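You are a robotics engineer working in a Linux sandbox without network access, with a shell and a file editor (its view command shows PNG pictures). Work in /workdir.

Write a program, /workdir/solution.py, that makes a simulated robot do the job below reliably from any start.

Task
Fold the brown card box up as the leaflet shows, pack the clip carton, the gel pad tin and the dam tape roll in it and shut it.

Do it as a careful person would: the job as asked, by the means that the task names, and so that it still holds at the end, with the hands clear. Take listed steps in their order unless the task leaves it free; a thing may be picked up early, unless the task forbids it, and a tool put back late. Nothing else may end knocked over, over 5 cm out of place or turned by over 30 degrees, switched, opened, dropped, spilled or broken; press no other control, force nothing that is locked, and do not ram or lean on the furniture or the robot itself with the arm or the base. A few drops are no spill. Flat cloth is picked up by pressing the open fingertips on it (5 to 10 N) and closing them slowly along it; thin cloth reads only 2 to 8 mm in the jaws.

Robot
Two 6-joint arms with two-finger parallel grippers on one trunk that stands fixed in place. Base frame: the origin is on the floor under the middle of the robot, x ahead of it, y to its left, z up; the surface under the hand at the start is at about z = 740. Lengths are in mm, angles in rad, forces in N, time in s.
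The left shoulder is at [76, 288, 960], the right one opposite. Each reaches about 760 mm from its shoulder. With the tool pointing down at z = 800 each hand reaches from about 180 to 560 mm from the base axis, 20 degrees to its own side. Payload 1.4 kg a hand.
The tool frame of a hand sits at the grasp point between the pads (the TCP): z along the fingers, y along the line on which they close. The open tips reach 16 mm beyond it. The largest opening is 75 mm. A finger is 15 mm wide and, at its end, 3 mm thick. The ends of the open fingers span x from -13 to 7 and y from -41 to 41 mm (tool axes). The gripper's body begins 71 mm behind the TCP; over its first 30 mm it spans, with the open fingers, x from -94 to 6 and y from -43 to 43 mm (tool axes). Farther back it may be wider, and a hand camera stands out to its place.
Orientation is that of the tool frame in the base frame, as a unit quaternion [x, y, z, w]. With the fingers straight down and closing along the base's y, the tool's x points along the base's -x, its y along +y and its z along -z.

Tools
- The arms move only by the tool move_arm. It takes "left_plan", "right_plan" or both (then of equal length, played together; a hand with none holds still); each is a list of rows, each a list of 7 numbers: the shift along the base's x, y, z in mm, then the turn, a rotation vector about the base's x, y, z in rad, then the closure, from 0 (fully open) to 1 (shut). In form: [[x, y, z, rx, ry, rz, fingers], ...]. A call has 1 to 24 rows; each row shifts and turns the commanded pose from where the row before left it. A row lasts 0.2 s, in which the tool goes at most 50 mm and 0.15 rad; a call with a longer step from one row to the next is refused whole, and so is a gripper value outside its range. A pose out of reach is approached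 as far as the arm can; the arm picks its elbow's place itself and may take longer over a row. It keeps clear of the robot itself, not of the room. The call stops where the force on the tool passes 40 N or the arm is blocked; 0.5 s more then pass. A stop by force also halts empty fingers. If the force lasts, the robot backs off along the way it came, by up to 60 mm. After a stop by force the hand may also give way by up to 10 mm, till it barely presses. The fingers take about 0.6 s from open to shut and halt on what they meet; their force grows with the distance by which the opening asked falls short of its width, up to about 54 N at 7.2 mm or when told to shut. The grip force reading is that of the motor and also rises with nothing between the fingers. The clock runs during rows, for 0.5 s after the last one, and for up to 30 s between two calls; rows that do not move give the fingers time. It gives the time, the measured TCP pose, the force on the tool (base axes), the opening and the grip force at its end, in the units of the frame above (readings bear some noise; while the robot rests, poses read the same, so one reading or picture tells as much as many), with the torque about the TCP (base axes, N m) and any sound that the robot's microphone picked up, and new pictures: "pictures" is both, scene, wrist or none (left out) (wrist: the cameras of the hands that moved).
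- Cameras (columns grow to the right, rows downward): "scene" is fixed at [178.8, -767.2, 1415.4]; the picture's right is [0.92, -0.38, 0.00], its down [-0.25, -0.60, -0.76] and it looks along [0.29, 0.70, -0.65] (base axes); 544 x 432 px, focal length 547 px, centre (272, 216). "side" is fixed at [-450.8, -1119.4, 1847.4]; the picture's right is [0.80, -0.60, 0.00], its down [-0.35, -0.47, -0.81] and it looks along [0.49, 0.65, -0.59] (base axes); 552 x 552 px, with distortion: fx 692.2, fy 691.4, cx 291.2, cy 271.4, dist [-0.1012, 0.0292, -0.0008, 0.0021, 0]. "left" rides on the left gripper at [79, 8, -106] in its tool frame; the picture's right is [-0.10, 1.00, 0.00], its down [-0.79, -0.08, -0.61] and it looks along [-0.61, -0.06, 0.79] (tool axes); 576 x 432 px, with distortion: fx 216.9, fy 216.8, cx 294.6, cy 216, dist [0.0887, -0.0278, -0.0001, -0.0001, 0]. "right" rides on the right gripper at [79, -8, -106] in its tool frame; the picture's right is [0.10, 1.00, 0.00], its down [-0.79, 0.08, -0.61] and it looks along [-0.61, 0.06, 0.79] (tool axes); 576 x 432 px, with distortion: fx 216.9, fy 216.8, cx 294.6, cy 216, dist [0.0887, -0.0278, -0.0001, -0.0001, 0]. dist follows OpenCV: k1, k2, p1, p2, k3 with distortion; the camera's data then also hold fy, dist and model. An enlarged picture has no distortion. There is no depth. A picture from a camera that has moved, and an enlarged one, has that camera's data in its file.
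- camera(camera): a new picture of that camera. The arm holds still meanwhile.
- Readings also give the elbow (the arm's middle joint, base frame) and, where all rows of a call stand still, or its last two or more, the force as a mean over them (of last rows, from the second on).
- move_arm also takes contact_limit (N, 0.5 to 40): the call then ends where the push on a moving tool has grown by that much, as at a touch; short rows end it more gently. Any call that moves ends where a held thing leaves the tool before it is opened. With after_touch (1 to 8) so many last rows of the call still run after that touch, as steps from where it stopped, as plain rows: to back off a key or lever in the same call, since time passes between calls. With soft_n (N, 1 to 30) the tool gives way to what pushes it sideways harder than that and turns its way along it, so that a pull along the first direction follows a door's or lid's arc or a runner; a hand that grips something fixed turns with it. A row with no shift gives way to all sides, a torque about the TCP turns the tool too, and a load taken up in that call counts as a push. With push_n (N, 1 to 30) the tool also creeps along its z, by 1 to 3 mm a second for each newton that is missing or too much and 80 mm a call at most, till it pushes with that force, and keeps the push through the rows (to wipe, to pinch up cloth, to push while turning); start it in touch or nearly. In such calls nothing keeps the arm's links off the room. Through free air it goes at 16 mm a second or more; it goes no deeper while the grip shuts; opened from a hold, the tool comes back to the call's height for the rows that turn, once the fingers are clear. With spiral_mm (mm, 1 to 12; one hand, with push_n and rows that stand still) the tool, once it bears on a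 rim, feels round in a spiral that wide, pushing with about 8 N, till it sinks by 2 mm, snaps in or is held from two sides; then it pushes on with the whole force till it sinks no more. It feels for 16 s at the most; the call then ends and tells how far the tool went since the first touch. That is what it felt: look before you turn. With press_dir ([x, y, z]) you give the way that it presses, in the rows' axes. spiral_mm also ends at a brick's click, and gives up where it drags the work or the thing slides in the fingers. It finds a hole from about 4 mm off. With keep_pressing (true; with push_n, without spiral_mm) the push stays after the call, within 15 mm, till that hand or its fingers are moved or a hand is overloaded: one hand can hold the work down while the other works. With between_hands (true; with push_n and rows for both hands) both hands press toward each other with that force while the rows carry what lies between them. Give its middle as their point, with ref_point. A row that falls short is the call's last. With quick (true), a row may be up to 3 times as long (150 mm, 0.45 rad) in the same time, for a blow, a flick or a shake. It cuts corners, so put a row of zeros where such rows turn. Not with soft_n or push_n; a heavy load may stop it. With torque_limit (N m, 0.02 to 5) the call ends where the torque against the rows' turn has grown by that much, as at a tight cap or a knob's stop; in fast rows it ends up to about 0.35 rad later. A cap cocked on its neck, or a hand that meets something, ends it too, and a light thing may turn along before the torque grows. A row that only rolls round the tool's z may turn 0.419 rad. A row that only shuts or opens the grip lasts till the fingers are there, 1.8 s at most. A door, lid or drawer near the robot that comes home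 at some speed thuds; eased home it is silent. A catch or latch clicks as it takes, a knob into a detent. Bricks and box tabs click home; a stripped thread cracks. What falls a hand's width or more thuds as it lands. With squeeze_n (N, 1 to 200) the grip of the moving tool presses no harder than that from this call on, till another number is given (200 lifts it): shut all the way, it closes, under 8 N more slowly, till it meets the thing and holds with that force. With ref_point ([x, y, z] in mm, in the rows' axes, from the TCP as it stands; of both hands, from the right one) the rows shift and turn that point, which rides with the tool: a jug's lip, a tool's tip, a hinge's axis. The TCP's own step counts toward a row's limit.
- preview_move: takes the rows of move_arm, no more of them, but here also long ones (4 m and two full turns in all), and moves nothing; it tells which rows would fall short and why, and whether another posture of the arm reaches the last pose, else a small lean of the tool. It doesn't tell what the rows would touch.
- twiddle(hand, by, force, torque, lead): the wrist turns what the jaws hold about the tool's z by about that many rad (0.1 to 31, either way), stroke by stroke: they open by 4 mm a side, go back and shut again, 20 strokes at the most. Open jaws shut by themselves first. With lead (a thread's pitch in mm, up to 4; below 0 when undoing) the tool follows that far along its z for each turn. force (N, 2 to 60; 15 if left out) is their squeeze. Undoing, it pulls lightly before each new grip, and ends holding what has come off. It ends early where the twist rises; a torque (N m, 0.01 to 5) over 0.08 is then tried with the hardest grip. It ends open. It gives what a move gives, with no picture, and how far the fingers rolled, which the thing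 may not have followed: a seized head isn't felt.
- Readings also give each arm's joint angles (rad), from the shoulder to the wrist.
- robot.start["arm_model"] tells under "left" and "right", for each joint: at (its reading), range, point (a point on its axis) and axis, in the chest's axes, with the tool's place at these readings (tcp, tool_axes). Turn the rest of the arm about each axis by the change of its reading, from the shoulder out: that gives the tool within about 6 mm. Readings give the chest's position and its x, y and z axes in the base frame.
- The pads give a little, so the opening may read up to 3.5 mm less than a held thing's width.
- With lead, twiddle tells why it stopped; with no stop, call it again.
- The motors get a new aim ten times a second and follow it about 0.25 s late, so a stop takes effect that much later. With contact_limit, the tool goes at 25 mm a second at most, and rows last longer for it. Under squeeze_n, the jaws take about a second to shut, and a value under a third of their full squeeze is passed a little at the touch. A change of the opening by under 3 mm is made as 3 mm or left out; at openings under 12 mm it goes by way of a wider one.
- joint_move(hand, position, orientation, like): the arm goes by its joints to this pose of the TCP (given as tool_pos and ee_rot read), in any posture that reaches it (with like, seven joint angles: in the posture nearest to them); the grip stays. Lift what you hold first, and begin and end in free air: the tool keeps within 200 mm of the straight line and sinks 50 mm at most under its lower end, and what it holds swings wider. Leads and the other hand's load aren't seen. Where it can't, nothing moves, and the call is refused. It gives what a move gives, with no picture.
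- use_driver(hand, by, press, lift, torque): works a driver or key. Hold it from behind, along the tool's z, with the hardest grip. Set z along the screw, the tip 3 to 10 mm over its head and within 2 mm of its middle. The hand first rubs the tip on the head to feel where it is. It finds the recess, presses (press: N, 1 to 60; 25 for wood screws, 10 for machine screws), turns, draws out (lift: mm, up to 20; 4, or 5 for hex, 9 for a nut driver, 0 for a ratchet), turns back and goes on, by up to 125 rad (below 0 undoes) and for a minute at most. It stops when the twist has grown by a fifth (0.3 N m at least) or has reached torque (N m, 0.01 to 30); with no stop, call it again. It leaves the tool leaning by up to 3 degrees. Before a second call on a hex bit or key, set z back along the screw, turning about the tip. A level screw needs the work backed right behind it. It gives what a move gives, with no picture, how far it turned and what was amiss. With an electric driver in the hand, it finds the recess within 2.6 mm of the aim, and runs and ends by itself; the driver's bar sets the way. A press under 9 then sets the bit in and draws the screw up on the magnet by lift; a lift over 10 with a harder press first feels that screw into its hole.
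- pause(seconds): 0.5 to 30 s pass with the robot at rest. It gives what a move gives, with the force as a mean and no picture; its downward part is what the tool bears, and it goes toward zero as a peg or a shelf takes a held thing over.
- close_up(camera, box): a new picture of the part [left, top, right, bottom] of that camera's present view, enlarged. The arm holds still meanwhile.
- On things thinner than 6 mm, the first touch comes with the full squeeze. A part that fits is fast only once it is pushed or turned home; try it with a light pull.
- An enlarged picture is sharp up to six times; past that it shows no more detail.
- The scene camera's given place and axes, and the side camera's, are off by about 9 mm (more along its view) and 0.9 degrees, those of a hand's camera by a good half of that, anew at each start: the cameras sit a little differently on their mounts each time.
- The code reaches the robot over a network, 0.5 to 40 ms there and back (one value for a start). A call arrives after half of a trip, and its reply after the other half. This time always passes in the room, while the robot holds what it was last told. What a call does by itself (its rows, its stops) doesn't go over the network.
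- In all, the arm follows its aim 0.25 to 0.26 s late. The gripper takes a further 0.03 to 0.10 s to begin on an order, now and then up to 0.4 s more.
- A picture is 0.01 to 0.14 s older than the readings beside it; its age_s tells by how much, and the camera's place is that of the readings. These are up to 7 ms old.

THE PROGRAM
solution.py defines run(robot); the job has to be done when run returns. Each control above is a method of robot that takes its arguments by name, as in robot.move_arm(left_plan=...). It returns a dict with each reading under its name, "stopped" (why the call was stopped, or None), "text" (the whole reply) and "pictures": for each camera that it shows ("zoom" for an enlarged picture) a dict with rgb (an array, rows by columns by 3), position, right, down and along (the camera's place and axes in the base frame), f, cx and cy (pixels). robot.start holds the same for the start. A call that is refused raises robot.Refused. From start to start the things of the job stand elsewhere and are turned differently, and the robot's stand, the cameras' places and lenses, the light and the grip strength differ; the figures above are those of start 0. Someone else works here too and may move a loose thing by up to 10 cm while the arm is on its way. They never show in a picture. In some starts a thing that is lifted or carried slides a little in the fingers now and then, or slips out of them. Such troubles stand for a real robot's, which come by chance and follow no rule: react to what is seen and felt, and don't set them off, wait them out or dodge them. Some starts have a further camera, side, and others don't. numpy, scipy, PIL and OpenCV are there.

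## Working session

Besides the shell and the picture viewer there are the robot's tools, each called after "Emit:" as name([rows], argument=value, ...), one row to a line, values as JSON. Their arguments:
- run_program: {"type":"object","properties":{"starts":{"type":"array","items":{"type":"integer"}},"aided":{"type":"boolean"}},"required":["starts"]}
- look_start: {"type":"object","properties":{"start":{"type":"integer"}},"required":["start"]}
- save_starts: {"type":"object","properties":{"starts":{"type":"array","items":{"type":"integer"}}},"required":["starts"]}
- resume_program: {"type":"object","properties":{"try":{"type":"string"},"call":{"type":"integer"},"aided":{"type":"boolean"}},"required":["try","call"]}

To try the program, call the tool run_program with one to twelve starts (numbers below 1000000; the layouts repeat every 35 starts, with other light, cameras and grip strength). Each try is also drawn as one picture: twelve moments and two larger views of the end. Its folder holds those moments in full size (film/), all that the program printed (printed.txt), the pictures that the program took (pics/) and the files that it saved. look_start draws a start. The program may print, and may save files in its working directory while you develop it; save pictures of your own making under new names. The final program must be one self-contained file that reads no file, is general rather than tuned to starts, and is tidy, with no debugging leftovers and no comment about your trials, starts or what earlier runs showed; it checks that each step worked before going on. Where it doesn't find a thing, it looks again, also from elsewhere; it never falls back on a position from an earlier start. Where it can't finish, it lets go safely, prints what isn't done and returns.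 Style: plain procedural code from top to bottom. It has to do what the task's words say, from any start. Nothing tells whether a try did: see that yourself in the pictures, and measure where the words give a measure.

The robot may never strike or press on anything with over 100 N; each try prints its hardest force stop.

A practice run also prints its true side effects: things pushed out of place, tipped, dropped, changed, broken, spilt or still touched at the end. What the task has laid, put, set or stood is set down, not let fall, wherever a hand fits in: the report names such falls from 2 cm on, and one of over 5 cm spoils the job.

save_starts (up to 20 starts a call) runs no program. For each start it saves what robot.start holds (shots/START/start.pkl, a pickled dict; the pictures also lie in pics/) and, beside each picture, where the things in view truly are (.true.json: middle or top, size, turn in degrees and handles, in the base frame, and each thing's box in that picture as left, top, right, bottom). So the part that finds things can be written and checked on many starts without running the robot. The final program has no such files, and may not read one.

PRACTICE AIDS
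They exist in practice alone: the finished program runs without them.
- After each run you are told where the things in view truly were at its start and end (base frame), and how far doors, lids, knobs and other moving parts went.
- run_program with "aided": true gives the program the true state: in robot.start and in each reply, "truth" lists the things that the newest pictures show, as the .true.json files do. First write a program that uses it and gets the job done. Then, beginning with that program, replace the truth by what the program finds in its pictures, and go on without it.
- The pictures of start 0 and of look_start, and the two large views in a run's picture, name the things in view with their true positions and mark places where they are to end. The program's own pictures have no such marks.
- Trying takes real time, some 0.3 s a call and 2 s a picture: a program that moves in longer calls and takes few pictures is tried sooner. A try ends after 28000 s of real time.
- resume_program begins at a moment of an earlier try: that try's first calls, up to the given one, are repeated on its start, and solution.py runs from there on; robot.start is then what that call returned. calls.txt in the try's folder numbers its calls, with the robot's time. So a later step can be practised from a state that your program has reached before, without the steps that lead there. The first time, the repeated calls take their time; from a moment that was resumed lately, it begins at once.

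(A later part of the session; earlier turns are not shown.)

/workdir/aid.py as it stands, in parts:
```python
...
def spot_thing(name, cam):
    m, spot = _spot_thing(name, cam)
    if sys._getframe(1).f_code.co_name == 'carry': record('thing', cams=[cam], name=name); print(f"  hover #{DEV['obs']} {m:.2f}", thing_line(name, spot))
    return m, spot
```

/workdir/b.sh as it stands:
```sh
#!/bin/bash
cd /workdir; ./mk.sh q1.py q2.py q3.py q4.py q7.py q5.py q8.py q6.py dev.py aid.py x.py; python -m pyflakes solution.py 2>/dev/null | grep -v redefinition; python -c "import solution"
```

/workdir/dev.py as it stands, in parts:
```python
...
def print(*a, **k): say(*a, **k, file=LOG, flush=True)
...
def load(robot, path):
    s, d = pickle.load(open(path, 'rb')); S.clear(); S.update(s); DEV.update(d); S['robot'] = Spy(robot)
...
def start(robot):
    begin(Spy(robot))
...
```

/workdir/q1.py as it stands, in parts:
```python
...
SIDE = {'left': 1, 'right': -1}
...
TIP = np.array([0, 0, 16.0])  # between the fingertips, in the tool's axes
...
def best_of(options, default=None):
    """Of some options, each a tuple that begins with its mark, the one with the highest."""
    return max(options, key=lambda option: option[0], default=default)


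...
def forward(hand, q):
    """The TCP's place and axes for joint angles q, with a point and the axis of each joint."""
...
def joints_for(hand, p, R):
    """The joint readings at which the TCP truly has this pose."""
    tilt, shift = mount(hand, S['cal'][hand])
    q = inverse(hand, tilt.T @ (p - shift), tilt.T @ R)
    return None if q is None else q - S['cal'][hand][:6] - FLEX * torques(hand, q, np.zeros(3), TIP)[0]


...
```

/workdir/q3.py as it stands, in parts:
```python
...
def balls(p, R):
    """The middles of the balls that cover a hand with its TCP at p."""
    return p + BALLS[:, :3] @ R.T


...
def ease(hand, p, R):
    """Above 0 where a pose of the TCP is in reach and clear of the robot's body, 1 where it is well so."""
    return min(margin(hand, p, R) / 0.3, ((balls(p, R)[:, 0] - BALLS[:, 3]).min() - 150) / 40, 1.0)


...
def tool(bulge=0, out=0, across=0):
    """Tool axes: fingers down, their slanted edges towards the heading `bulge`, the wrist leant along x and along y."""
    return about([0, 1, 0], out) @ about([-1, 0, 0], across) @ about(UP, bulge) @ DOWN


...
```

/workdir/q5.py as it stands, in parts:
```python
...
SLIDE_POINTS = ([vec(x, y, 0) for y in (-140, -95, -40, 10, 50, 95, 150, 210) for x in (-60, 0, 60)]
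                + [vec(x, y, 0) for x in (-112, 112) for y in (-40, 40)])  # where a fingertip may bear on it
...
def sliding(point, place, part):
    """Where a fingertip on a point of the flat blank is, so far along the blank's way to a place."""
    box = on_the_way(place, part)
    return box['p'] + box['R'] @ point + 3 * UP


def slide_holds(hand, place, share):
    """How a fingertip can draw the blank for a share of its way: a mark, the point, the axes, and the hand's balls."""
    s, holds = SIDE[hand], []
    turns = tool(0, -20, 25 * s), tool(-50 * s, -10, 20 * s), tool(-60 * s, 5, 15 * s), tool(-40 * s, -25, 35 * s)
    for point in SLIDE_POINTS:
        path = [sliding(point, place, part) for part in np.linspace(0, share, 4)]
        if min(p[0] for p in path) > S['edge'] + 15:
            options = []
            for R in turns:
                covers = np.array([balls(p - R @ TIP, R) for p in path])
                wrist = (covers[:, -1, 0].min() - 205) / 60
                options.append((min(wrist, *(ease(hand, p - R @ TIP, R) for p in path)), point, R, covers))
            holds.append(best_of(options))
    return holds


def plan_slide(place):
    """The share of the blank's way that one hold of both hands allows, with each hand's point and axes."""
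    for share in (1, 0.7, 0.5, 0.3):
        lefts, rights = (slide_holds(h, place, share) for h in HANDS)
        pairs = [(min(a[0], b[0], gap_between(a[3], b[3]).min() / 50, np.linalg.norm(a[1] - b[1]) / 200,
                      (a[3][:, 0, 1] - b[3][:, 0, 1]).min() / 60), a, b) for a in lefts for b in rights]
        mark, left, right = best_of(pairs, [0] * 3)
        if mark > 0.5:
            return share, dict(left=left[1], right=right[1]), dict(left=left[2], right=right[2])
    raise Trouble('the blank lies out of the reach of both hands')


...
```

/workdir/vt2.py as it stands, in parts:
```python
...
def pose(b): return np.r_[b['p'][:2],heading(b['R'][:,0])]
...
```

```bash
    width = SIZES[name][1]
    hand, first, last = hover_over(name, goal)
    p, end = S['things'][name][:3] + GRASP * UP, goal[:3] + GRASP * UP
    path = route(hand, name, (p, first), (end, last))
    if path is None:
        raise Trouble(f'there is no way for the {name}')
    move({hand: way(p + 30 * UP, first, closure(min(width + 18, 75)))})
    settle(hand, within=1.5)
    move({hand: way(p)}, speed=60)
    move({hand: way(grip=1)}, hold=6, squeeze_n=SQUEEZE)
    if not width - 8 < read_width(hand) < width + 3:
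        raise Trouble(f'the hand missed the {name}')
    try:
        move({hand: path + [way(end + 28 * UP, last)]}, speed=120)
        settle(hand)
    except Trouble:
        if read_width(hand) > width - 8:
            travel({hand: way(p, first, at=np.zeros(3))}, speed=100)
        raise
    move({hand: [way(end), way(force=-1.5 * UP)]}, speed=40)
    S['things'][name] = vec(*goal[:3], heading(last[:, 1]) - 90)
    release = [way(force=np.zeros(3)), way(grip=closure(width + 6), seconds=0.8), way(seconds=0.6)]
    move({hand: release + [way(end + 70 * UP)]}, speed=80, squeeze_n=200)


def in_the_way(spot, place):
    """Whether a thing at this spot would be where the box is worked on, or where it passes on its way to a place."""
    swept = np.vstack([outline_points(on_the_way(place, part))[::3] for part in np.linspace(0, 1, 12)])
    return -385 < spot[1] < 330 or np.linalg.norm(swept[:, :2] - spot[:2], axis=1).min() < 65


def set_aside(name, place):
    """Carry a thing to the nearest free spot beside the working room."""
    here, others = S['things'][name], [spot for other, spot in S['things'].items() if other != name]
    spots = [vec(x, y, TABLE, np.nan) for x in np.arange(max(S['edge'] + 60, 300), 580, 35)
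             for y in (-410, -450, -490, 350, 400, 450, 490)]
    spots = [spot for spot in spots
             if not in_the_way(spot, place) and all(np.linalg.norm(spot[:2] - other[:2]) > 100 for other in others)]
    for spot in sorted(spots, key=lambda spot: np.linalg.norm(spot[:2] - here[:2]) + abs(spot[0] - 420))[:8]:
        if plan_carry(name, spot):
            carry(name, spot)
            return
    raise Trouble(f'there is no free spot for the {name}')


def packed_spot(name):
    box = S['box']
    return vec(*(box['p'] + box['R'] @ [*PACKED[name], 1.5]), heading(box['R'][:, 1]))


def is_packed(name, spare):
    """Whether a thing lies at its place in the box, clear of where wings and flap go in, give or take `spare`."""
    x, y, _ = ((thing_points(name, S['things'][name]) - S['box']['p']) @ S['box']['R']).T
    off = np.hypot(*(vec(x.mean(), y.mean()) - PACKED[name]))
    return off < 14 + 4 * spare and np.abs(x).max() < 80 + spare and -57 - spare < y.min() and y.max() < 66 + spare


# ---------------------------------------------------------------- trying and checking

# Where the box lies for each part of the work (x, y, turn), and how far at least behind the table's edge.
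PLACES = {'sides': (338, 0, -90, None), 'ears': (358, 0, 0, None), 'walls': (365, 0, 0, 95),
          'left wing': (440, -150, 5, None), 'right wing': (400, -120, 20, None), 'lid': (375, -30, 0, 60)}


def place_for(work):
    x, y, turn, room = PLACES[work]
    return vec(x if room is None else max(x, S['edge'] + room), y, turn)


def safely(step, *arguments):
    """Do a step, and draw back if it goes wrong. Tells whether it ran to its end."""
    try:
        step(*arguments)
    except (Trouble, S['robot'].Refused) as trouble:
        print(f'Drawing back: {trouble}')
        back_off()
        return False
    return True


def attempt(step, *arguments):
    """Try a step, then look at the box."""
    safely(step, *arguments)
    if not safely(observe, step, arguments[0]):
        observe(step, arguments[0])


def clear_table(place):
    """Set aside each thing that is in the way of the box, until it is seen to be out of it."""
    find_things(*SIZES)
    for name in SIZES:
        for _ in range(5):
            if not in_the_way(S['things'][name], place):
                break
            safely(set_aside, name, place)
            S['cams'] = look_from(POSTS[0])
            find_things(*SIZES)
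        else:
            raise Trouble(f'the {name} is in the way')
    observe(set_aside, None)


def bring_box(place, reach=18, turn=6):
    """Move the box until it is seen to lie level at a place (x, y, turn)."""
    for _ in range(12):
        if lies_at(place, reach, turn) and angle('base') < 8:
            return
        if angle('back wall') > 20:
            attempt(shift_by_front, place)
        else:
            attempt(shift_by_side if max(angle('left side'), angle('right side')) > 70 else slide_blank, place)
    raise Trouble('the box could not be brought to its working place')


def fold(step, name, least, place):
    """Repeat a step, with the box at its place, until the panel is seen to stand at the least angle."""
    for _ in range(4):
        if angle(name) >= least:
            return
        if step is fold_wing:
            attempt(hold_front, place)
        else:
            bring_box(place)
        if step is not fold_wing or S['busy']:
            attempt(step, name)
    if angle(name) < least:
        raise Trouble(f'the {name} is not folded')


# ---------------------------------------------------------------- the job

def make_room():
    calibrate()
    clear_table(place_for('sides'))
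    bring_box(place_for('sides'), 12, 5)
    recheck_calibration()


def fold_sides():
    for name in ('left side', 'right side'):
        fold(pry_up, name, 11, place_for('sides'))
        fold(push_over, name, 76, place_for('sides'))


def fold_ears():
    for name in ('left back ear', 'right back ear', 'left front ear', 'right front ear'):
        fold(fold_ear, name, 83, place_for('ears'))


def fold_front():
    for _ in range(5):
        bring_box(place_for('walls'))
        attempt(roll_front, 'front wall')
        if angle('front wall') > 80:
            bring_box(place_for('walls'))
            attempt(press_tabs, 'front wall')
        if S['locked']:
            return
    if angle('front wall') < 80:
        raise Trouble('the front wall does not stay up')
    print('The front wall stands, but its tabs were not heard to click.')


def fold_lid():
    fold(raise_back, 'back wall', 25, place_for('walls'))
    fold(fold_wing, 'left lid wing', 82, place_for('left wing'))
    fold(fold_wing, 'right lid wing', 82, place_for('right wing'))
    attempt(shift_by_front, place_for('lid'))
    fold(fold_flap, 'lid flap', 55, place_for('lid'))


def pack():
    """Carry one thing after the other into the box, until all are seen to lie in it."""
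    tries = dict.fromkeys(SIZES, 0)
    while True:
        bring_box(place_for('lid'))
        for name in SIZES:
            find_things(name)
            if not is_packed(name, 6 * max(tries[name] - 1, 0)):
                break
        else:
            return
        if tries[name] == 5:
            raise Trouble(f'the {name} is not packed')
        tries[name] += 1
        attempt(carry, name, packed_spot(name))


def shut_box():
    fold(shut_lid, 'lid', 86, place_for('lid'))


JOB = [('making room for the box', make_room),
       ('folding the sides up', fold_sides),
       ('folding the ears in', fold_ears),
       ('rolling the front wall', fold_front),
       ('folding the back wall, the wings and the flap', fold_lid),
       ('packing', pack),
       ('shutting the lid', shut_box)]


def begin(robot):
    """Set up what the program knows."""
    S.clear()
    S.update(
        robot=robot,
        reply=robot.start,  # the latest readings
        arm={h: dict(grip=0.0, at=TIP, lag=LAG) for h in HANDS},  # what each arm aims at and is commanded to
        busy=set(),  # the hands that keep hold of the box from one step to the next
        cal={h: np.zeros(17) for h in HANDS},  # each arm's calibration
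        scene=np.zeros(6),  # by how much the scene camera is off
        views=[],  # what the hand cameras have seen of the flat blank
        spots=[],  # the places in which it lay meanwhile
        tips={h: [] for h in HANDS},  # where they have seen their own fingertips
        cams=[],  # the cameras with their latest pictures
        edge=None,  # the x of the table's front edge
        box=flat_box(400, 0, 0),  # the state of the box; a stand-in until the box is found
        things={},  # each thing's spot
        origin=None, axes=None,  # of the crease that is worked on
        clicks=0, locked=False)  # how many clicks have been heard, and whether the front wall's tabs are home
    pictures = robot.start['pictures']
    S['lens'] = {h: hand_view(h, pictures[h]) for h in HANDS} | dict(scene=pictures['scene'])  # the cameras as given
    for h in HANDS:
        adopt(h)


def run(robot):
    begin(robot)
    for i, (_, part) in enumerate(JOB):
        try:
            part()
        except Exception as trouble:  # whatever it is, the hands have to let go
            print(f'Giving up: {trouble}. Not done:', ', '.join(words for words, _ in JOB[i:]))
            back_off()
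            break
    else:
        print('The box is folded, packed and shut.')
    safely(travel, {h: parked(h) for h in HANDS})
EOF
./mk.sh q1.py q2.py q3.py q4.py q7.py q8.py q5.py q6.py; awk 'length>120{print FILENAME": "FNR": "length}' q?.py; python -c "import solution"; wc solution.py; cat dry2.py; cat t30.py; cat vo.py
```

```text
 2041 13395 97814 solution.py
"""python dry2.py CK 'code': plays code with ideal outcomes"""
import sys,pickle,numpy as np
from scipy.spatial.transform import Rotation as Rot
G={}; exec(''.join(open('/workdir/'+f+'.py').read() for f in 'q1 q2 q3 q4 q7 q5 q8 q6'.split()),G); S=G['S']
np.set_printoptions(precision=0,suppress=True,linewidth=200)
class Fake:
    class Refused(Exception): pass
    def __getattr__(s,n): return lambda **kw: dict(S['reply'],stopped=None,text='')
S.update(pickle.load(open(sys.argv[1],'rb'))[0]); S['robot']=Fake(); om=G['move']
def mv(ways,**kw):
    w={h:x if isinstance(x,list) else [x] for h,x in ways.items()}
    path=G['sample'](w,kw.get('speed',200),kw.get('turn',.65)); info=[]; fr=sys._getframe(1)
    while fr.f_code.co_name in('travel','lift_off','let_go','hold_down','take_from_end','grip_card'): fr=fr.f_back
    om(ways,**kw); r=S['reply']=dict(S['reply'])
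    for h in path:
        m=min(G['margin'](h,s['p'],s['R']) for s in path[h]); e=min((G['balls'](s['p'],s['R'])[:,0]-G['BALLS'][:,3]).min() for s in path[h]); a=S['arm'][h]
        low=min((G['balls'](s['p'],s['R'])[2:,2]-G['BALLS'][2:,3]).min() for s in path[h])-740
        q=G['joints_for'](h,a['p'],a['R']); p,R=G['forward'](h,q)[:2]; r[h+'_tool_pos']=p; r[h+'_ee_rot']=Rot.from_matrix(R).as_quat(); r[h+'_width']=6
        tips=[(a['p']+a['R']@[0,k*37.5*(1-a['grip']),16]-S.get('origin',0))@S.get('axes',np.eye(3)) for k in (1,-1)]
        info.append(f"{h[0]} m={m:.2f} x={e:.0f} low={low:.0f} tips {tips[0]} {tips[1]} lean {np.degrees(np.arccos(-a['R'][2,2])):.0f} cmd-off {np.linalg.norm(a['sent'][0]-p):.0f}")
    n=len(next(iter(path.values()))); pose=lambda h,i:(path[h][i] if h in path else S['arm'][h])
    g=min(G['gap_between'](*[G['balls'](pose(h,i)['p'],pose(h,i)['R']) for h in G['HANDS']]) for i in range(n))
    print(fr.f_lineno,' | '.join(info),f'gap={g:.0f}')
G['move']=mv; G['settle']=lambda *a,**k:None
exec(sys.argv[2],G)
import sys,pickle,numpy as np
G={}; exec(''.join(open('/workdir/'+f+'.py').read() for f in 'q1 q2 q3 q4 q7 q5 q8 q6'.split()),G); S=G['S']
np.set_printoptions(precision=2,suppress=True,linewidth=200)
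import glob,re
from scipy.spatial.transform import Rotation as Rot
class Fake:
    class Refused(Exception): pass
    def __getattr__(s,n): return lambda **kw: dict(S['reply'],stopped=None,text='')
om=G['move']
for d in sorted(glob.glob('runs/089_*')+glob.glob('runs/095_*')):
    L=open(d+'/log.txt').read().split('\n')
    idx=[i for i,l in enumerate(L) if l.startswith('>')]
    for a,b in zip(idx,idx[1:]):
        if 'slide_blank' not in L[a]: continue
        c=L[a].split()[1]; S.clear(); S.update(pickle.load(open(f'{d}/ck_{c}.pkl','rb'))[0]); S['robot']=Fake()
        stop=[re.sub(r'.*?(blocked|meet|40 N).*',r'\1',l)+' '+l.split()[1]+(' L' if 'left hand' in l else ' R') for l in L[a:b] if 'STOP' in l and 'back_off' not in l]
        rec=[]
        def mv(ways,**kw):
            w={h:x if isinstance(x,list) else [x] for h,x in ways.items()}
            path=G['sample'](w,kw.get('speed',200),kw.get('turn',.65))
            info={}
            for h in path:
                qs=np.array([G['joints_for'](h,s['p'],s['R']) for s in path[h]])
                P=np.array([G['forward'](h,q)[2] for q in qs])
                pl=G['aims'](h,path[h])
                Ps=np.array([G['forward'](h,G['inverse'](h,*s['sent']))[2] for s in pl])
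                info[h]=(np.max(-G['SIDE'][h]*qs[:,0]),P[:,3,0].min(),Ps[:,3,0].min(),max(np.linalg.norm(s['sent'][0]-G['forward'](h,q)[0]) for s,q in zip(pl,qs)))
            rec.append(info); om(ways,**kw)
            if len(rec)==3: raise StopIteration
        G['move']=mv
        try: G['slide_blank'](G['place_for']('sides'))
        except StopIteration: pass
        print(d[5:],c,' | '.join(f"{h[0]} sw {max(r[h][0] for r in rec):.2f} x {min(r[h][1] for r in rec):.0f} {min(r[h][2] for r in rec):.0f} off {max(r[h][3] for r in rec):.0f}" for h in G['HANDS']),stop)
import sys,pickle,cv2,numpy as np
from solution import *
import solution as M
run,n=sys.argv[1],int(sys.argv[2]); o=pickle.load(open(f'runs/{run}/obs_{n:03d}.pkl','rb')); S.update(o['S']); ims=[]
for cam in o['cams']:
    im=np.ascontiguousarray(cam['rgb'][...,::-1]); k=float(sys.argv[3]) if len(sys.argv)>3 else 1
    if o['kind']=='box':
        for p in project(cam,outline_points(o['fitted'])): cv2.circle(im,tuple(int(v) for v in p),1,(0,0,255),-1)
    else:
        for name in SIZES:
            m,spot=M._spot_thing(name,cam); t=o['things'].get(name)
            print(name,round(m,2),spot,None if t is None else spot-t)
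            if m>0.3:
                for p in project(cam,thing_points(name,spot)): cv2.circle(im,tuple(int(v) for v in p),1,(0,0,255),-1)
    ims.append(cv2.resize(im,(int(im.shape[1]*432/im.shape[0]*k),int(432*k)),interpolation=cv2.INTER_AREA))
cv2.imwrite('pics/s.png',np.hstack(ims))
```

```bash
cd /workdir && cat > diff1.py <<'EOF'
"""old against new on checkpoints with an ideal robot"""
import sys,pickle,glob,copy,numpy as np,traceback
from scipy.spatial.transform import Rotation as Rot
def loadns(d):
    G={}; exec(compile(''.join(open(f'/workdir/{d}{f}.py').read() for f in 'q1 q2 q3 q4 q7 q8 q5 q6'.split()),d+'all','exec'),G); return G
O,N=loadns('old/'),loadns('')
class Fake:
    class Refused(Exception): pass
    def __init__(s,G,width): s.G=G; s.log=[]; s.width=width; s.pose={h:G['S']['arm'][h]['sent'] for h in G['HANDS']}
    def __getattr__(s,n):
        def f(**kw):
            s.log.append((n,kw)); r=dict(s.G['S']['reply'],stopped=None,text='')
            for h in s.G['HANDS']:
                if h+'_plan' in kw:
                    p,R=s.pose[h]
                    for row in kw[h+'_plan']: p=p+row[:3]; R=Rot.from_rotvec(row[3:6]).as_matrix()@R
                    s.pose[h]=p,R; r[h+'_tool_pos']=np.round(p+[0,0,-1],1); r[h+'_ee_rot']=Rot.from_matrix(R).as_quat(); r[h+'_width']=s.width
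            r['pictures']={h:None for h in s.G['HANDS']}
            return r
        return f
def play(G,ck,step,arg):
    S=G['S']; S.clear(); S.update(copy.deepcopy(ck)); name=arg if arg in G['SIZES'] else None
    S['robot']=Fake(G,G['SIZES'][name][1] if name else 6)
    G['spot_thing']=lambda n,cam:(1,S['things'][n]+[1,1,0,1]); G['in_base']=lambda v:None; G['hand_view']=lambda h,p:None
    if step=='carry': a=(arg,G['packed_spot'](arg))
    elif step=='set_aside': a=(arg,G['place_for']('sides'))
    elif arg.startswith('['): a=(np.array([float(x) for x in arg.strip('[]').split()]),)
    else: a=('front wall' if step=='press_tabs' and G is N else arg,)
    try: G[step](*a); end='ok'
    except G['Trouble'] as t: end=str(t)
    return S['robot'].log,end,S['box']
from collections import Counter
res=Counter()
for d in sys.argv[1:]:
    for f in sorted(glob.glob(f'runs/{d}/ck_[0-9]*.pkl')):
        ck,dev=pickle.load(open(f,'rb')); step,arg=dev['step'].split(' ',1)
        (a,ea,ba),(b,eb,bb)=play(O,ck,step,arg),play(N,ck,step,arg)
        same=len(a)==len(b) and ea==eb and all(x[0]==y[0] and x[1].keys()==y[1].keys() and all(np.shape(x[1][k])==np.shape(y[1][k]) and (x[1][k]==y[1][k] if isinstance(x[1][k],str) else np.allclose(x[1][k],y[1][k],atol=1e-5)) for k in x[1]) for x,y in zip(a,b)) and all(np.allclose(ba[k],bb[k],atol=1e-5) for k in ba)
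        res[step,same,ea]+=1
        if not same: print('DIFF',f,step,arg,len(a),len(b),ea,eb)
for k,v in sorted(res.items()): print(k,v)
EOF
nproc; ls runs | grep 095; time python diff1.py 095_start122 095_start124
```

```text
2
095_start107
095_start110
095_start112
095_start116
095_start118
095_start119
095_start120
095_start121
095_start122
095_start124
095_start125
095_start127
('carry', True, 'ok') 6
('fold_ear', True, 'ok') 8
('fold_flap', True, 'ok') 2
('fold_wing', True, 'ok') 4
('hold_front', True, 'ok') 4
('press_tabs', True, 'ok') 2
('pry_up', True, 'ok') 4
('push_over', True, 'ok') 4
('raise_back', True, 'ok') 2
('roll_front', True, 'ok') 2
('set_aside', True, 'ok') 5
('shift_by_front', True, 'ok') 2
('shift_by_side', True, 'ok') 2
('shut_lid', True, 'ok') 2
('slide_blank', True, 'ok') 5
real	1m6.236s
user	1m5.287s
sys	0m1.017s
```

```bash
cd /workdir && cat > lint.py <<'EOF'
import ast,builtins,symtable,sys,re
src=open('/workdir/solution.py').read(); tree=ast.parse(src)
top=symtable.symtable(src,'s','exec'); defined={s.get_name() for s in top.get_symbols() if s.is_assigned() or s.is_imported() or s.is_namespace()}
used=set()
def walk(t):
    for s in t.get_symbols():
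        if s.is_referenced() and (t is top or s.is_global()):
            used.add(s.get_name())
            if s.get_name() not in defined and not hasattr(builtins,s.get_name()): print('UNDEFINED',s.get_name(),'in',t.get_name())
        if t is not top and s.is_local() and not s.is_referenced() and s.get_name()!='_' and not s.get_name().startswith('.'):
            def freeuse(c): return any(x.get_name()==s.get_name() and x.is_free() for x in c.get_symbols())
            if not any(freeuse(c) for c in t.get_children()): print('unused local',s.get_name(),'in',t.get_name())
        if t is not top and s.is_local() and s.get_name() in defined: print('shadow',s.get_name(),'in',t.get_name())
    for c in t.get_children(): walk(c)
walk(top); print('unused globals',defined-used)
names=[n.name for n in tree.body if isinstance(n,ast.FunctionDef)]; print('dups',{n for n in names if names.count(n)>1})
print('long',[i+1 for i,l in enumerate(src.split('\n')) if len(l)>120],'blank3',[m.start() for m in re.finditer(r'\n\n\n\n',src)], 'trailing',[i+1 for i,l in enumerate(src.split('\n')) if l!=l.rstrip()])
print('S keys',sorted(set(re.findall(r"S\['(\w+)'\]",src))))
print('longest',sorted([(n.end_lineno-n.lineno+1,n.name) for n in tree.body if isinstance(n,ast.FunctionDef)])[-8:])
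EOF
python lint.py
```

```text
shadow y in frame
shadow x in frame
shadow i in sample
unused local sent in rows_for
shadow i in move
shadow x in mirrored
shadow y in mirrored
shadow name in blank_panels
shadow x in encloses
shadow y in encloses
unused local i in edge_points
shadow i in edge_points
unused local along in edge_points
unused local beyond in edge_points
shadow x in label_map
shadow y in label_map
shadow i in genexpr
shadow x in flat_box
shadow y in flat_box
shadow name in changed
shadow name in angle
shadow name in pose_on
shadow x in project
shadow y in project
shadow x in top_view
shadow y in top_view
shadow i in genexpr
shadow i in search_box
unused local span in align_roughly
shadow x in find_tips
shadow y in find_tips
shadow x in viewing_poses
shadow y in viewing_poses
shadow x in clearance
shadow y in clearance
unused local post in look_from
shadow x in card_along
shadow y in card_along
shadow i in genexpr
shadow i in likeness
shadow name in refine
unused local box in outcomes
shadow name in outcomes
unused local curls in outcomes
unused local box in swaying
shadow name in swaying
shadow name in fit_box
unused local loose in fit_box
shadow name in climb
shadow name in observe
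shadow name in is_round
shadow name in thing_points
shadow name in thing_mask
shadow name in thing_template
shadow x in thing_template
shadow y in thing_template
unused local beyond in thing_template
shadow name in search_thing
shadow x in search_thing
shadow y in search_thing
shadow i in search_thing
shadow name in fit_thing
unused local size in fit_thing
unused local step in fit_thing
shadow name in spot_thing
shadow name in find_things
unused local place in slide_holds
unused local rights in plan_slide
unused local spot in slide_blank
unused local axes in slide_blank
unused local pull in slide_blank
unused local edges in side_holds
shadow x in side_holds
shadow name in side_holds
shadow y in side_holds
unused local place in shift_by_side
unused local rating in shift_by_side
unused local holds in shift_by_side
unused local point in shift_by_side
unused local R in shift_by_side
shadow name in work_at
shadow name in pry_up
shadow name in push_over
shadow name in fold_ear
unused local turned in fold_ear
shadow x in fork
shadow x in press_along
shadow x in curl_inner_wall
shadow name in roll_front
shadow name in press_tabs
shadow name in raise_back
shadow name in fold_wing
shadow name in fold_flap
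unused local turned in fold_flap
unused local now in fold_flap
unused local force in tuck_flap
shadow name in shut_lid
unused local name in obstacles
shadow name in obstacles
shadow name in holds_at
shadow name in route
shadow i in route
shadow i in genexpr
shadow name in plan_carry
unused local lasts in plan_carry
shadow name in hover_over
shadow name in carry
unused local place in in_the_way
shadow name in set_aside
unused local place in set_aside
unused local others in set_aside
shadow x in set_aside
shadow y in set_aside
shadow name in packed_spot
shadow name in is_packed
shadow x in is_packed
shadow y in is_packed
shadow x in place_for
shadow y in place_for
shadow name in clear_table
shadow name in fold
shadow name in fold_sides
shadow name in fold_ears
shadow name in pack
shadow i in run
unused globals {'run'}
dups set()
long [] blank3 [52764] trailing []
S keys ['arm', 'axes', 'base', 'box', 'busy', 'cal', 'cams', 'clicks', 'edge', 'lens', 'locked', 'origin', 'reply', 'robot', 'scene', 'spots', 'things', 'tips', 'views']
longest [(23, 'begin'), (25, 'carry'), (25, 'find_tips'), (25, 'sample'), (27, 'fold_ear'), (29, 'align'), (30, 'raise_front'), (44, 'refine')]
```

```bash
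cd /workdir && python - <<'EOF'
s=open('q7.py').read().rstrip('\n')+'\n'; open('q7.py','w').write(s)
EOF
./mk.sh q1.py q2.py q3.py q4.py q7.py q8.py q5.py q6.py; python lint.py | grep -v "^shadow\|^unused local"
cat > diff2.py <<'EOF'
import sys,pickle,glob,copy,numpy as np
def loadns(d):
    G={}; exec(compile(''.join(open(f'/workdir/{d}{f}.py').read() for f in 'q1 q2 q3 q4 q7 q8 q5 q6'.split()),d+'all','exec'),G); return G
O,N=loadns('old/'),loadns('')
from collections import Counter
res=Counter()
for d in sys.argv[1:]:
    for f in sorted(glob.glob(f'runs/{d}/obs_*.pkl')):
        o=pickle.load(open(f,'rb')); out=[]
        for G in (O,N):
            G['S'].clear(); G['S'].update(copy.deepcopy(o['S']))
            if o['kind']=='box':
                cams=[G['prepared'](c) for c in o['cams']]; b,share=G['fit_box'](cams,o['expected'],G[o['stepname']],o['name'])
                out.append(np.r_[b['p'],b['R'].ravel(),b['angles'],share])
            else:
                out.append(np.concatenate([np.r_[G['spot_thing'](n,c)] for n in G['SIZES'] for c in o['cams']]))
        same=np.allclose(*out,atol=1e-3); res[o['kind'],same]+=1
        if not same: print(f,o['kind'],np.abs(out[0]-out[1]).max())
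print(res)
EOF
time python diff2.py 095_start122; ls shots
```

```text
unused globals {'run'}
dups set()
long [] blank3 [] trailing []
S keys ['arm', 'axes', 'base', 'box', 'busy', 'cal', 'cams', 'clicks', 'edge', 'lens', 'locked', 'origin', 'reply', 'robot', 'scene', 'spots', 'things', 'tips', 'views']
longest [(23, 'begin'), (25, 'carry'), (25, 'find_tips'), (25, 'sample'), (27, 'fold_ear'), (29, 'align'), (30, 'raise_front'), (44, 'refine')]
Counter({('box', True): 29, ('things', True): 13, ('thing', True): 6})
0
1
10
11
12
13
14
15
16
17
18
19
2
20
21
22
3
4
5
6
7
8
9
real	1m52.772s
user	2m18.266s
sys	0m5.733s
```

```bash
cd /workdir && cat > t31.py <<'EOF'
"""slide plans: old and new, from every first slide of the last runs"""
import sys,pickle,glob,copy,numpy as np
np.set_printoptions(precision=0,suppress=True,linewidth=200)
N={}; exec(''.join(open(f'/workdir/{f}.py').read() for f in 'q1 q2 q3 q4 q7 q8 q5 q6'.split()),N); S=N['S']
src=open('q5.py').read()
M={}; exec(''.join(open(f'/workdir/{f}.py').read() for f in 'q1 q2 q3 q4 q7 q8 q5 q6'.split()).replace('- 205) / 60','+ 999) / 60'),M)
for d in sorted(glob.glob('runs/089_*')+glob.glob('runs/095_*')+glob.glob('runs/086_*')):
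    L=open(d+'/log.txt').read().split('\n')
    idx=[i for i,l in enumerate(L) if l.startswith('>')]
    for a,b in zip(idx,idx[1:]):
        if 'slide_blank' not in L[a]: continue
        c=L[a].split()[1]; ck=pickle.load(open(f'{d}/ck_{c}.pkl','rb'))[0]; out=[]
        for G in (M,N):
            G['S'].clear(); G['S'].update(copy.deepcopy(ck))
            try:
                sh,pt,ax=G['plan_slide'](G['place_for']('sides'))
                w=min(G['balls'](G['sliding'](pt[h],G['place_for']('sides'),u*sh)-ax[h]@G['TIP'],ax[h])[-1,0] for h in pt for u in np.linspace(0,1,4))
                out.append(f"{sh} {pt['left'][:2]} {pt['right'][:2]} w{w:.0f}")
            except G['Trouble'] as t: out.append('NONE')
        stop=[l[:60] for l in L[a:b] if 'STOP' in l and 'back_off' not in l]
        if out[0]!=out[1] or stop: print(d[5:],c,' -> '.join(out),stop)
EOF
time python t31.py
```

```text
086_start16 67 1 [ 60. 150.] [112. -40.] w256 -> 1 [ 60. 150.] [112. -40.] w256 ['   STOP 72 slide_blank:1052 None ["right hand out of reach, ']
089_start71 71 1 [-60. -40.] [  0. 210.] w250 -> 1 [-60. -40.] [  0. 210.] w250 ['   STOP 74 slide_blank:1053 None ["right hand out of reach, ']
089_start71 81 1 [-60. -40.] [  0. 210.] w256 -> 1 [-60. -40.] [  0. 210.] w256 ['   STOP 85 slide_blank:1055 stopped in row 12 (right hand): ']
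089_start71 92 1 [  0. -40.] [ 60. 150.] w293 -> 1 [  0. -40.] [ 60. 150.] w293 ['   STOP 98 slide_blank:1060 stopped in row 3 (left hand): th']
089_start71 122 1 [-60. -40.] [ 60. 150.] w293 -> 1 [-60. -40.] [ 60. 150.] w293 ['   STOP 129 slide_blank:1060 stopped in row 3 (right hand): ']
089_start75 55 1 [-60.  10.] [  0. 210.] w330 -> 1 [-60.  10.] [  0. 210.] w330 ['   STOP 59 slide_blank:1055 stopped in row 18 (right hand): ']
089_start77 56 1 [-60.  10.] [ 60. 210.] w330 -> 1 [-60.  10.] [ 60. 210.] w330 ['   STOP 60 slide_blank:1055 stopped in row 18 (right hand): ']
095_start112 52 1 [-60.  10.] [ 60. 210.] w330 -> 1 [-60.  10.] [ 60. 210.] w330 ['   STOP 56 slide_blank:1071 stopped in row 18 (right hand): ']
095_start118 70 0.7 [  0. 210.] [-60.  10.] w284 -> 0.7 [  0. 210.] [-60.  10.] w284 ['   STOP 77 slide_blank:1076 stopped in row 3 (right hand): t']
095_start121 70 1 [ 60. 150.] [112. -40.] w256 -> 1 [ 60. 150.] [112. -40.] w256 ['   STOP 75 slide_blank:1071 None ["right hand out of reach, ']
095_start122 74 1 [-60.  50.] [ 60. 210.] w342 -> 1 [-60.  50.] [ 60. 210.] w342 ['   STOP 77 slide_blank:1071 stopped in row 4 (left hand): th']
real	1m51.970s
user	1m49.520s
sys	0m2.479s
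```

```bash
cd /workdir && grep -h "slide_blank.*short by" runs/086_start16/log.txt runs/089_start71/log.txt runs/095_start121/log.txt | cut -c1-330; sed -i 's/q7 q5 q8 q6/q7 q8 q5 q6/' t30.py dry2.py; time python t30.py | awk '{print}' | sort -k7 -n | cut -c1-150 | awk 'NR<=100' | awk '{ if ($7<250 || $16<250 || $0 ~ /meet|blocked/) print }'
```

```text
   STOP 72 slide_blank:1052 None ["right hand out of reach, approached as far as the arm can: row 4 (row 4: the arm would meet the robot's body; short by 5.0 mm and 0.0 rad)"]
   STOP 74 slide_blank:1053 None ["right hand out of reach, approached as far as the arm can: row 5 (row 5: the arm would meet the robot's body; short by 14.0 mm and 0.052 rad)"]
   STOP 75 slide_blank:1071 None ["right hand out of reach, approached as far as the arm can: row 4 (row 4: the arm would meet the robot's body; short by 4.0 mm and 0.0 rad)"]
089_start71 71 l sw 0.68 x 220 208 off 119 | r sw 0.45 x 216 208 off 77 ['meet 74 R']
089_start71 81 l sw 0.68 x 220 208 off 117 | r sw 0.45 x 223 214 off 78 ['40 N 85 R']
095_start125 45 l sw 0.85 x 240 226 off 121 | r sw 0.30 x 361 355 off 62 []
089_start71 122 l sw 0.73 x 274 270 off 46 | r sw 0.42 x 376 375 off 75 ['blocked 129 R']
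095_start118 70 l sw 0.52 x 279 274 off 44 | r sw 0.90 x 298 290 off 79 ['blocked 77 R']
095_start121 70 l sw 0.66 x 283 277 off 61 | r sw 0.87 x 214 198 off 126 ['meet 75 R']
095_start112 52 l sw 0.54 x 303 289 off 70 | r sw 0.35 x 421 421 off 109 ['blocked 56 R']
089_start77 56 l sw 0.54 x 304 290 off 70 | r sw 0.35 x 421 421 off 109 ['blocked 60 R']
089_start75 55 l sw 0.52 x 309 296 off 62 | r sw 0.45 x 397 397 off 110 ['blocked 59 R']
real	1m24.184s
user	1m23.928s
sys	0m0.352s
```

```bash
cd /workdir && python - <<'EOF'
s=open('q5.py').read()
old=s[s.index("def slide_holds"):s.index("def plan_slide")]
new='''def slide_holds(hand, place, share):
    """How a fingertip can draw the blank for a share of its way: a mark, the point, the axes, and the hand's balls."""
    def mark(p, R):
        q = joints_for(hand, p, R)
        wrist = 0 if q is None else forward(hand, q)[2][3, 0]
        return min(ease(hand, p, R), (wrist - 205) / 60)

    s, holds = SIDE[hand], []
    turns = tool(0, -20, 25 * s), tool(-50 * s, -10, 20 * s), tool(-60 * s, 5, 15 * s), tool(-40 * s, -25, 35 * s)
    for point in SLIDE_POINTS:
        path = [sliding(point, place, part) for part in np.linspace(0, share, 4)]
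        if min(p[0] for p in path) > S['edge'] + 15:
            best, R = best_of((min(mark(p - R @ TIP, R) for p in path), R) for R in turns)
            holds.append((best, point, R, np.array([balls(p - R @ TIP, R) for p in path])))
    return holds


'''
open('q5.py','w').write(s.replace(old,new))
EOF
time python t31.py | cut -c1-150
```

```text
086_start16 67 1 [ 60. 150.] [112. -40.] w256 -> 1 [-60.  95.] [  0. -95.] w274 ['   STOP 72 slide_blank:1052 None ["right hand out of reach, ']
086_start20 40 0.7 [ 60. -40.] [-60. 150.] w267 -> 0.7 [60. 10.] [-60. 210.] w323 []
089_start71 71 1 [-60. -40.] [  0. 210.] w250 -> 0.7 [-60. -40.] [-60. 210.] w307 ['   STOP 74 slide_blank:1053 None ["right hand out of reach, ']
089_start71 81 1 [-60. -40.] [  0. 210.] w256 -> 0.7 [-60. -40.] [-60. 210.] w316 ['   STOP 85 slide_blank:1055 stopped in row 12 (right hand): ']
089_start71 92 1 [  0. -40.] [ 60. 150.] w293 -> 1 [  0. -40.] [ 60. 150.] w293 ['   STOP 98 slide_blank:1060 stopped in row 3 (left hand): th']
089_start71 122 1 [-60. -40.] [ 60. 150.] w293 -> 1 [-60. -40.] [ 60. 150.] w293 ['   STOP 129 slide_blank:1060 stopped in row 3 (right hand): ']
089_start75 55 1 [-60.  10.] [  0. 210.] w330 -> 1 [-60.  10.] [  0. 210.] w330 ['   STOP 59 slide_blank:1055 stopped in row 18 (right hand): ']
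089_start77 56 1 [-60.  10.] [ 60. 210.] w330 -> 1 [-60.  10.] [ 60. 210.] w330 ['   STOP 60 slide_blank:1055 stopped in row 18 (right hand): ']
089_start79 84 1 [-60. -40.] [ 60. 150.] w290 -> 1 [-60. -40.] [ 60. 150.] w334 []
095_start112 52 1 [-60.  10.] [ 60. 210.] w330 -> 1 [-60.  10.] [ 60. 210.] w330 ['   STOP 56 slide_blank:1071 stopped in row 18 (right hand): ']
095_start118 70 0.7 [  0. 210.] [-60.  10.] w284 -> 0.7 [  0. 210.] [-60.  10.] w284 ['   STOP 77 slide_blank:1076 stopped in row 3 (right hand): t']
095_start121 70 1 [ 60. 150.] [112. -40.] w256 -> 1 [-60.  95.] [  0. -95.] w273 ['   STOP 75 slide_blank:1071 None ["right hand out of reach, ']
095_start122 74 1 [-60.  50.] [ 60. 210.] w342 -> 1 [-60.  50.] [ 60. 210.] w342 ['   STOP 77 slide_blank:1071 stopped in row 4 (left hand): th']
095_start125 45 0.7 [ 60. -40.] [-60. 150.] w267 -> 0.7 [60. 10.] [-60. 210.] w322 []
real	4m52.122s
user	4m49.275s
sys	0m0.632s
```

```bash
cd /workdir && ./mk.sh q1.py q2.py q3.py q4.py q7.py q8.py q5.py q6.py; python lint.py | grep -v "^shadow\|^unused local"; sed -i "s/co_name == 'carry'/co_name == 'hover_over'/" aid.py; sed -i 's/q7.py q5.py q8.py q6.py/q7.py q8.py q5.py q6.py/' b.sh; cp solution.py final_v1.py
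```

```text
unused globals {'run'}
dups set()
long [] blank3 [] trailing []
S keys ['arm', 'axes', 'base', 'box', 'busy', 'cal', 'cams', 'clicks', 'edge', 'lens', 'locked', 'origin', 'reply', 'robot', 'scene', 'spots', 'things', 'tips', 'views']
longest [(23, 'begin'), (25, 'carry'), (25, 'find_tips'), (25, 'sample'), (27, 'fold_ear'), (29, 'align'), (30, 'raise_front'), (44, 'refine')]
```

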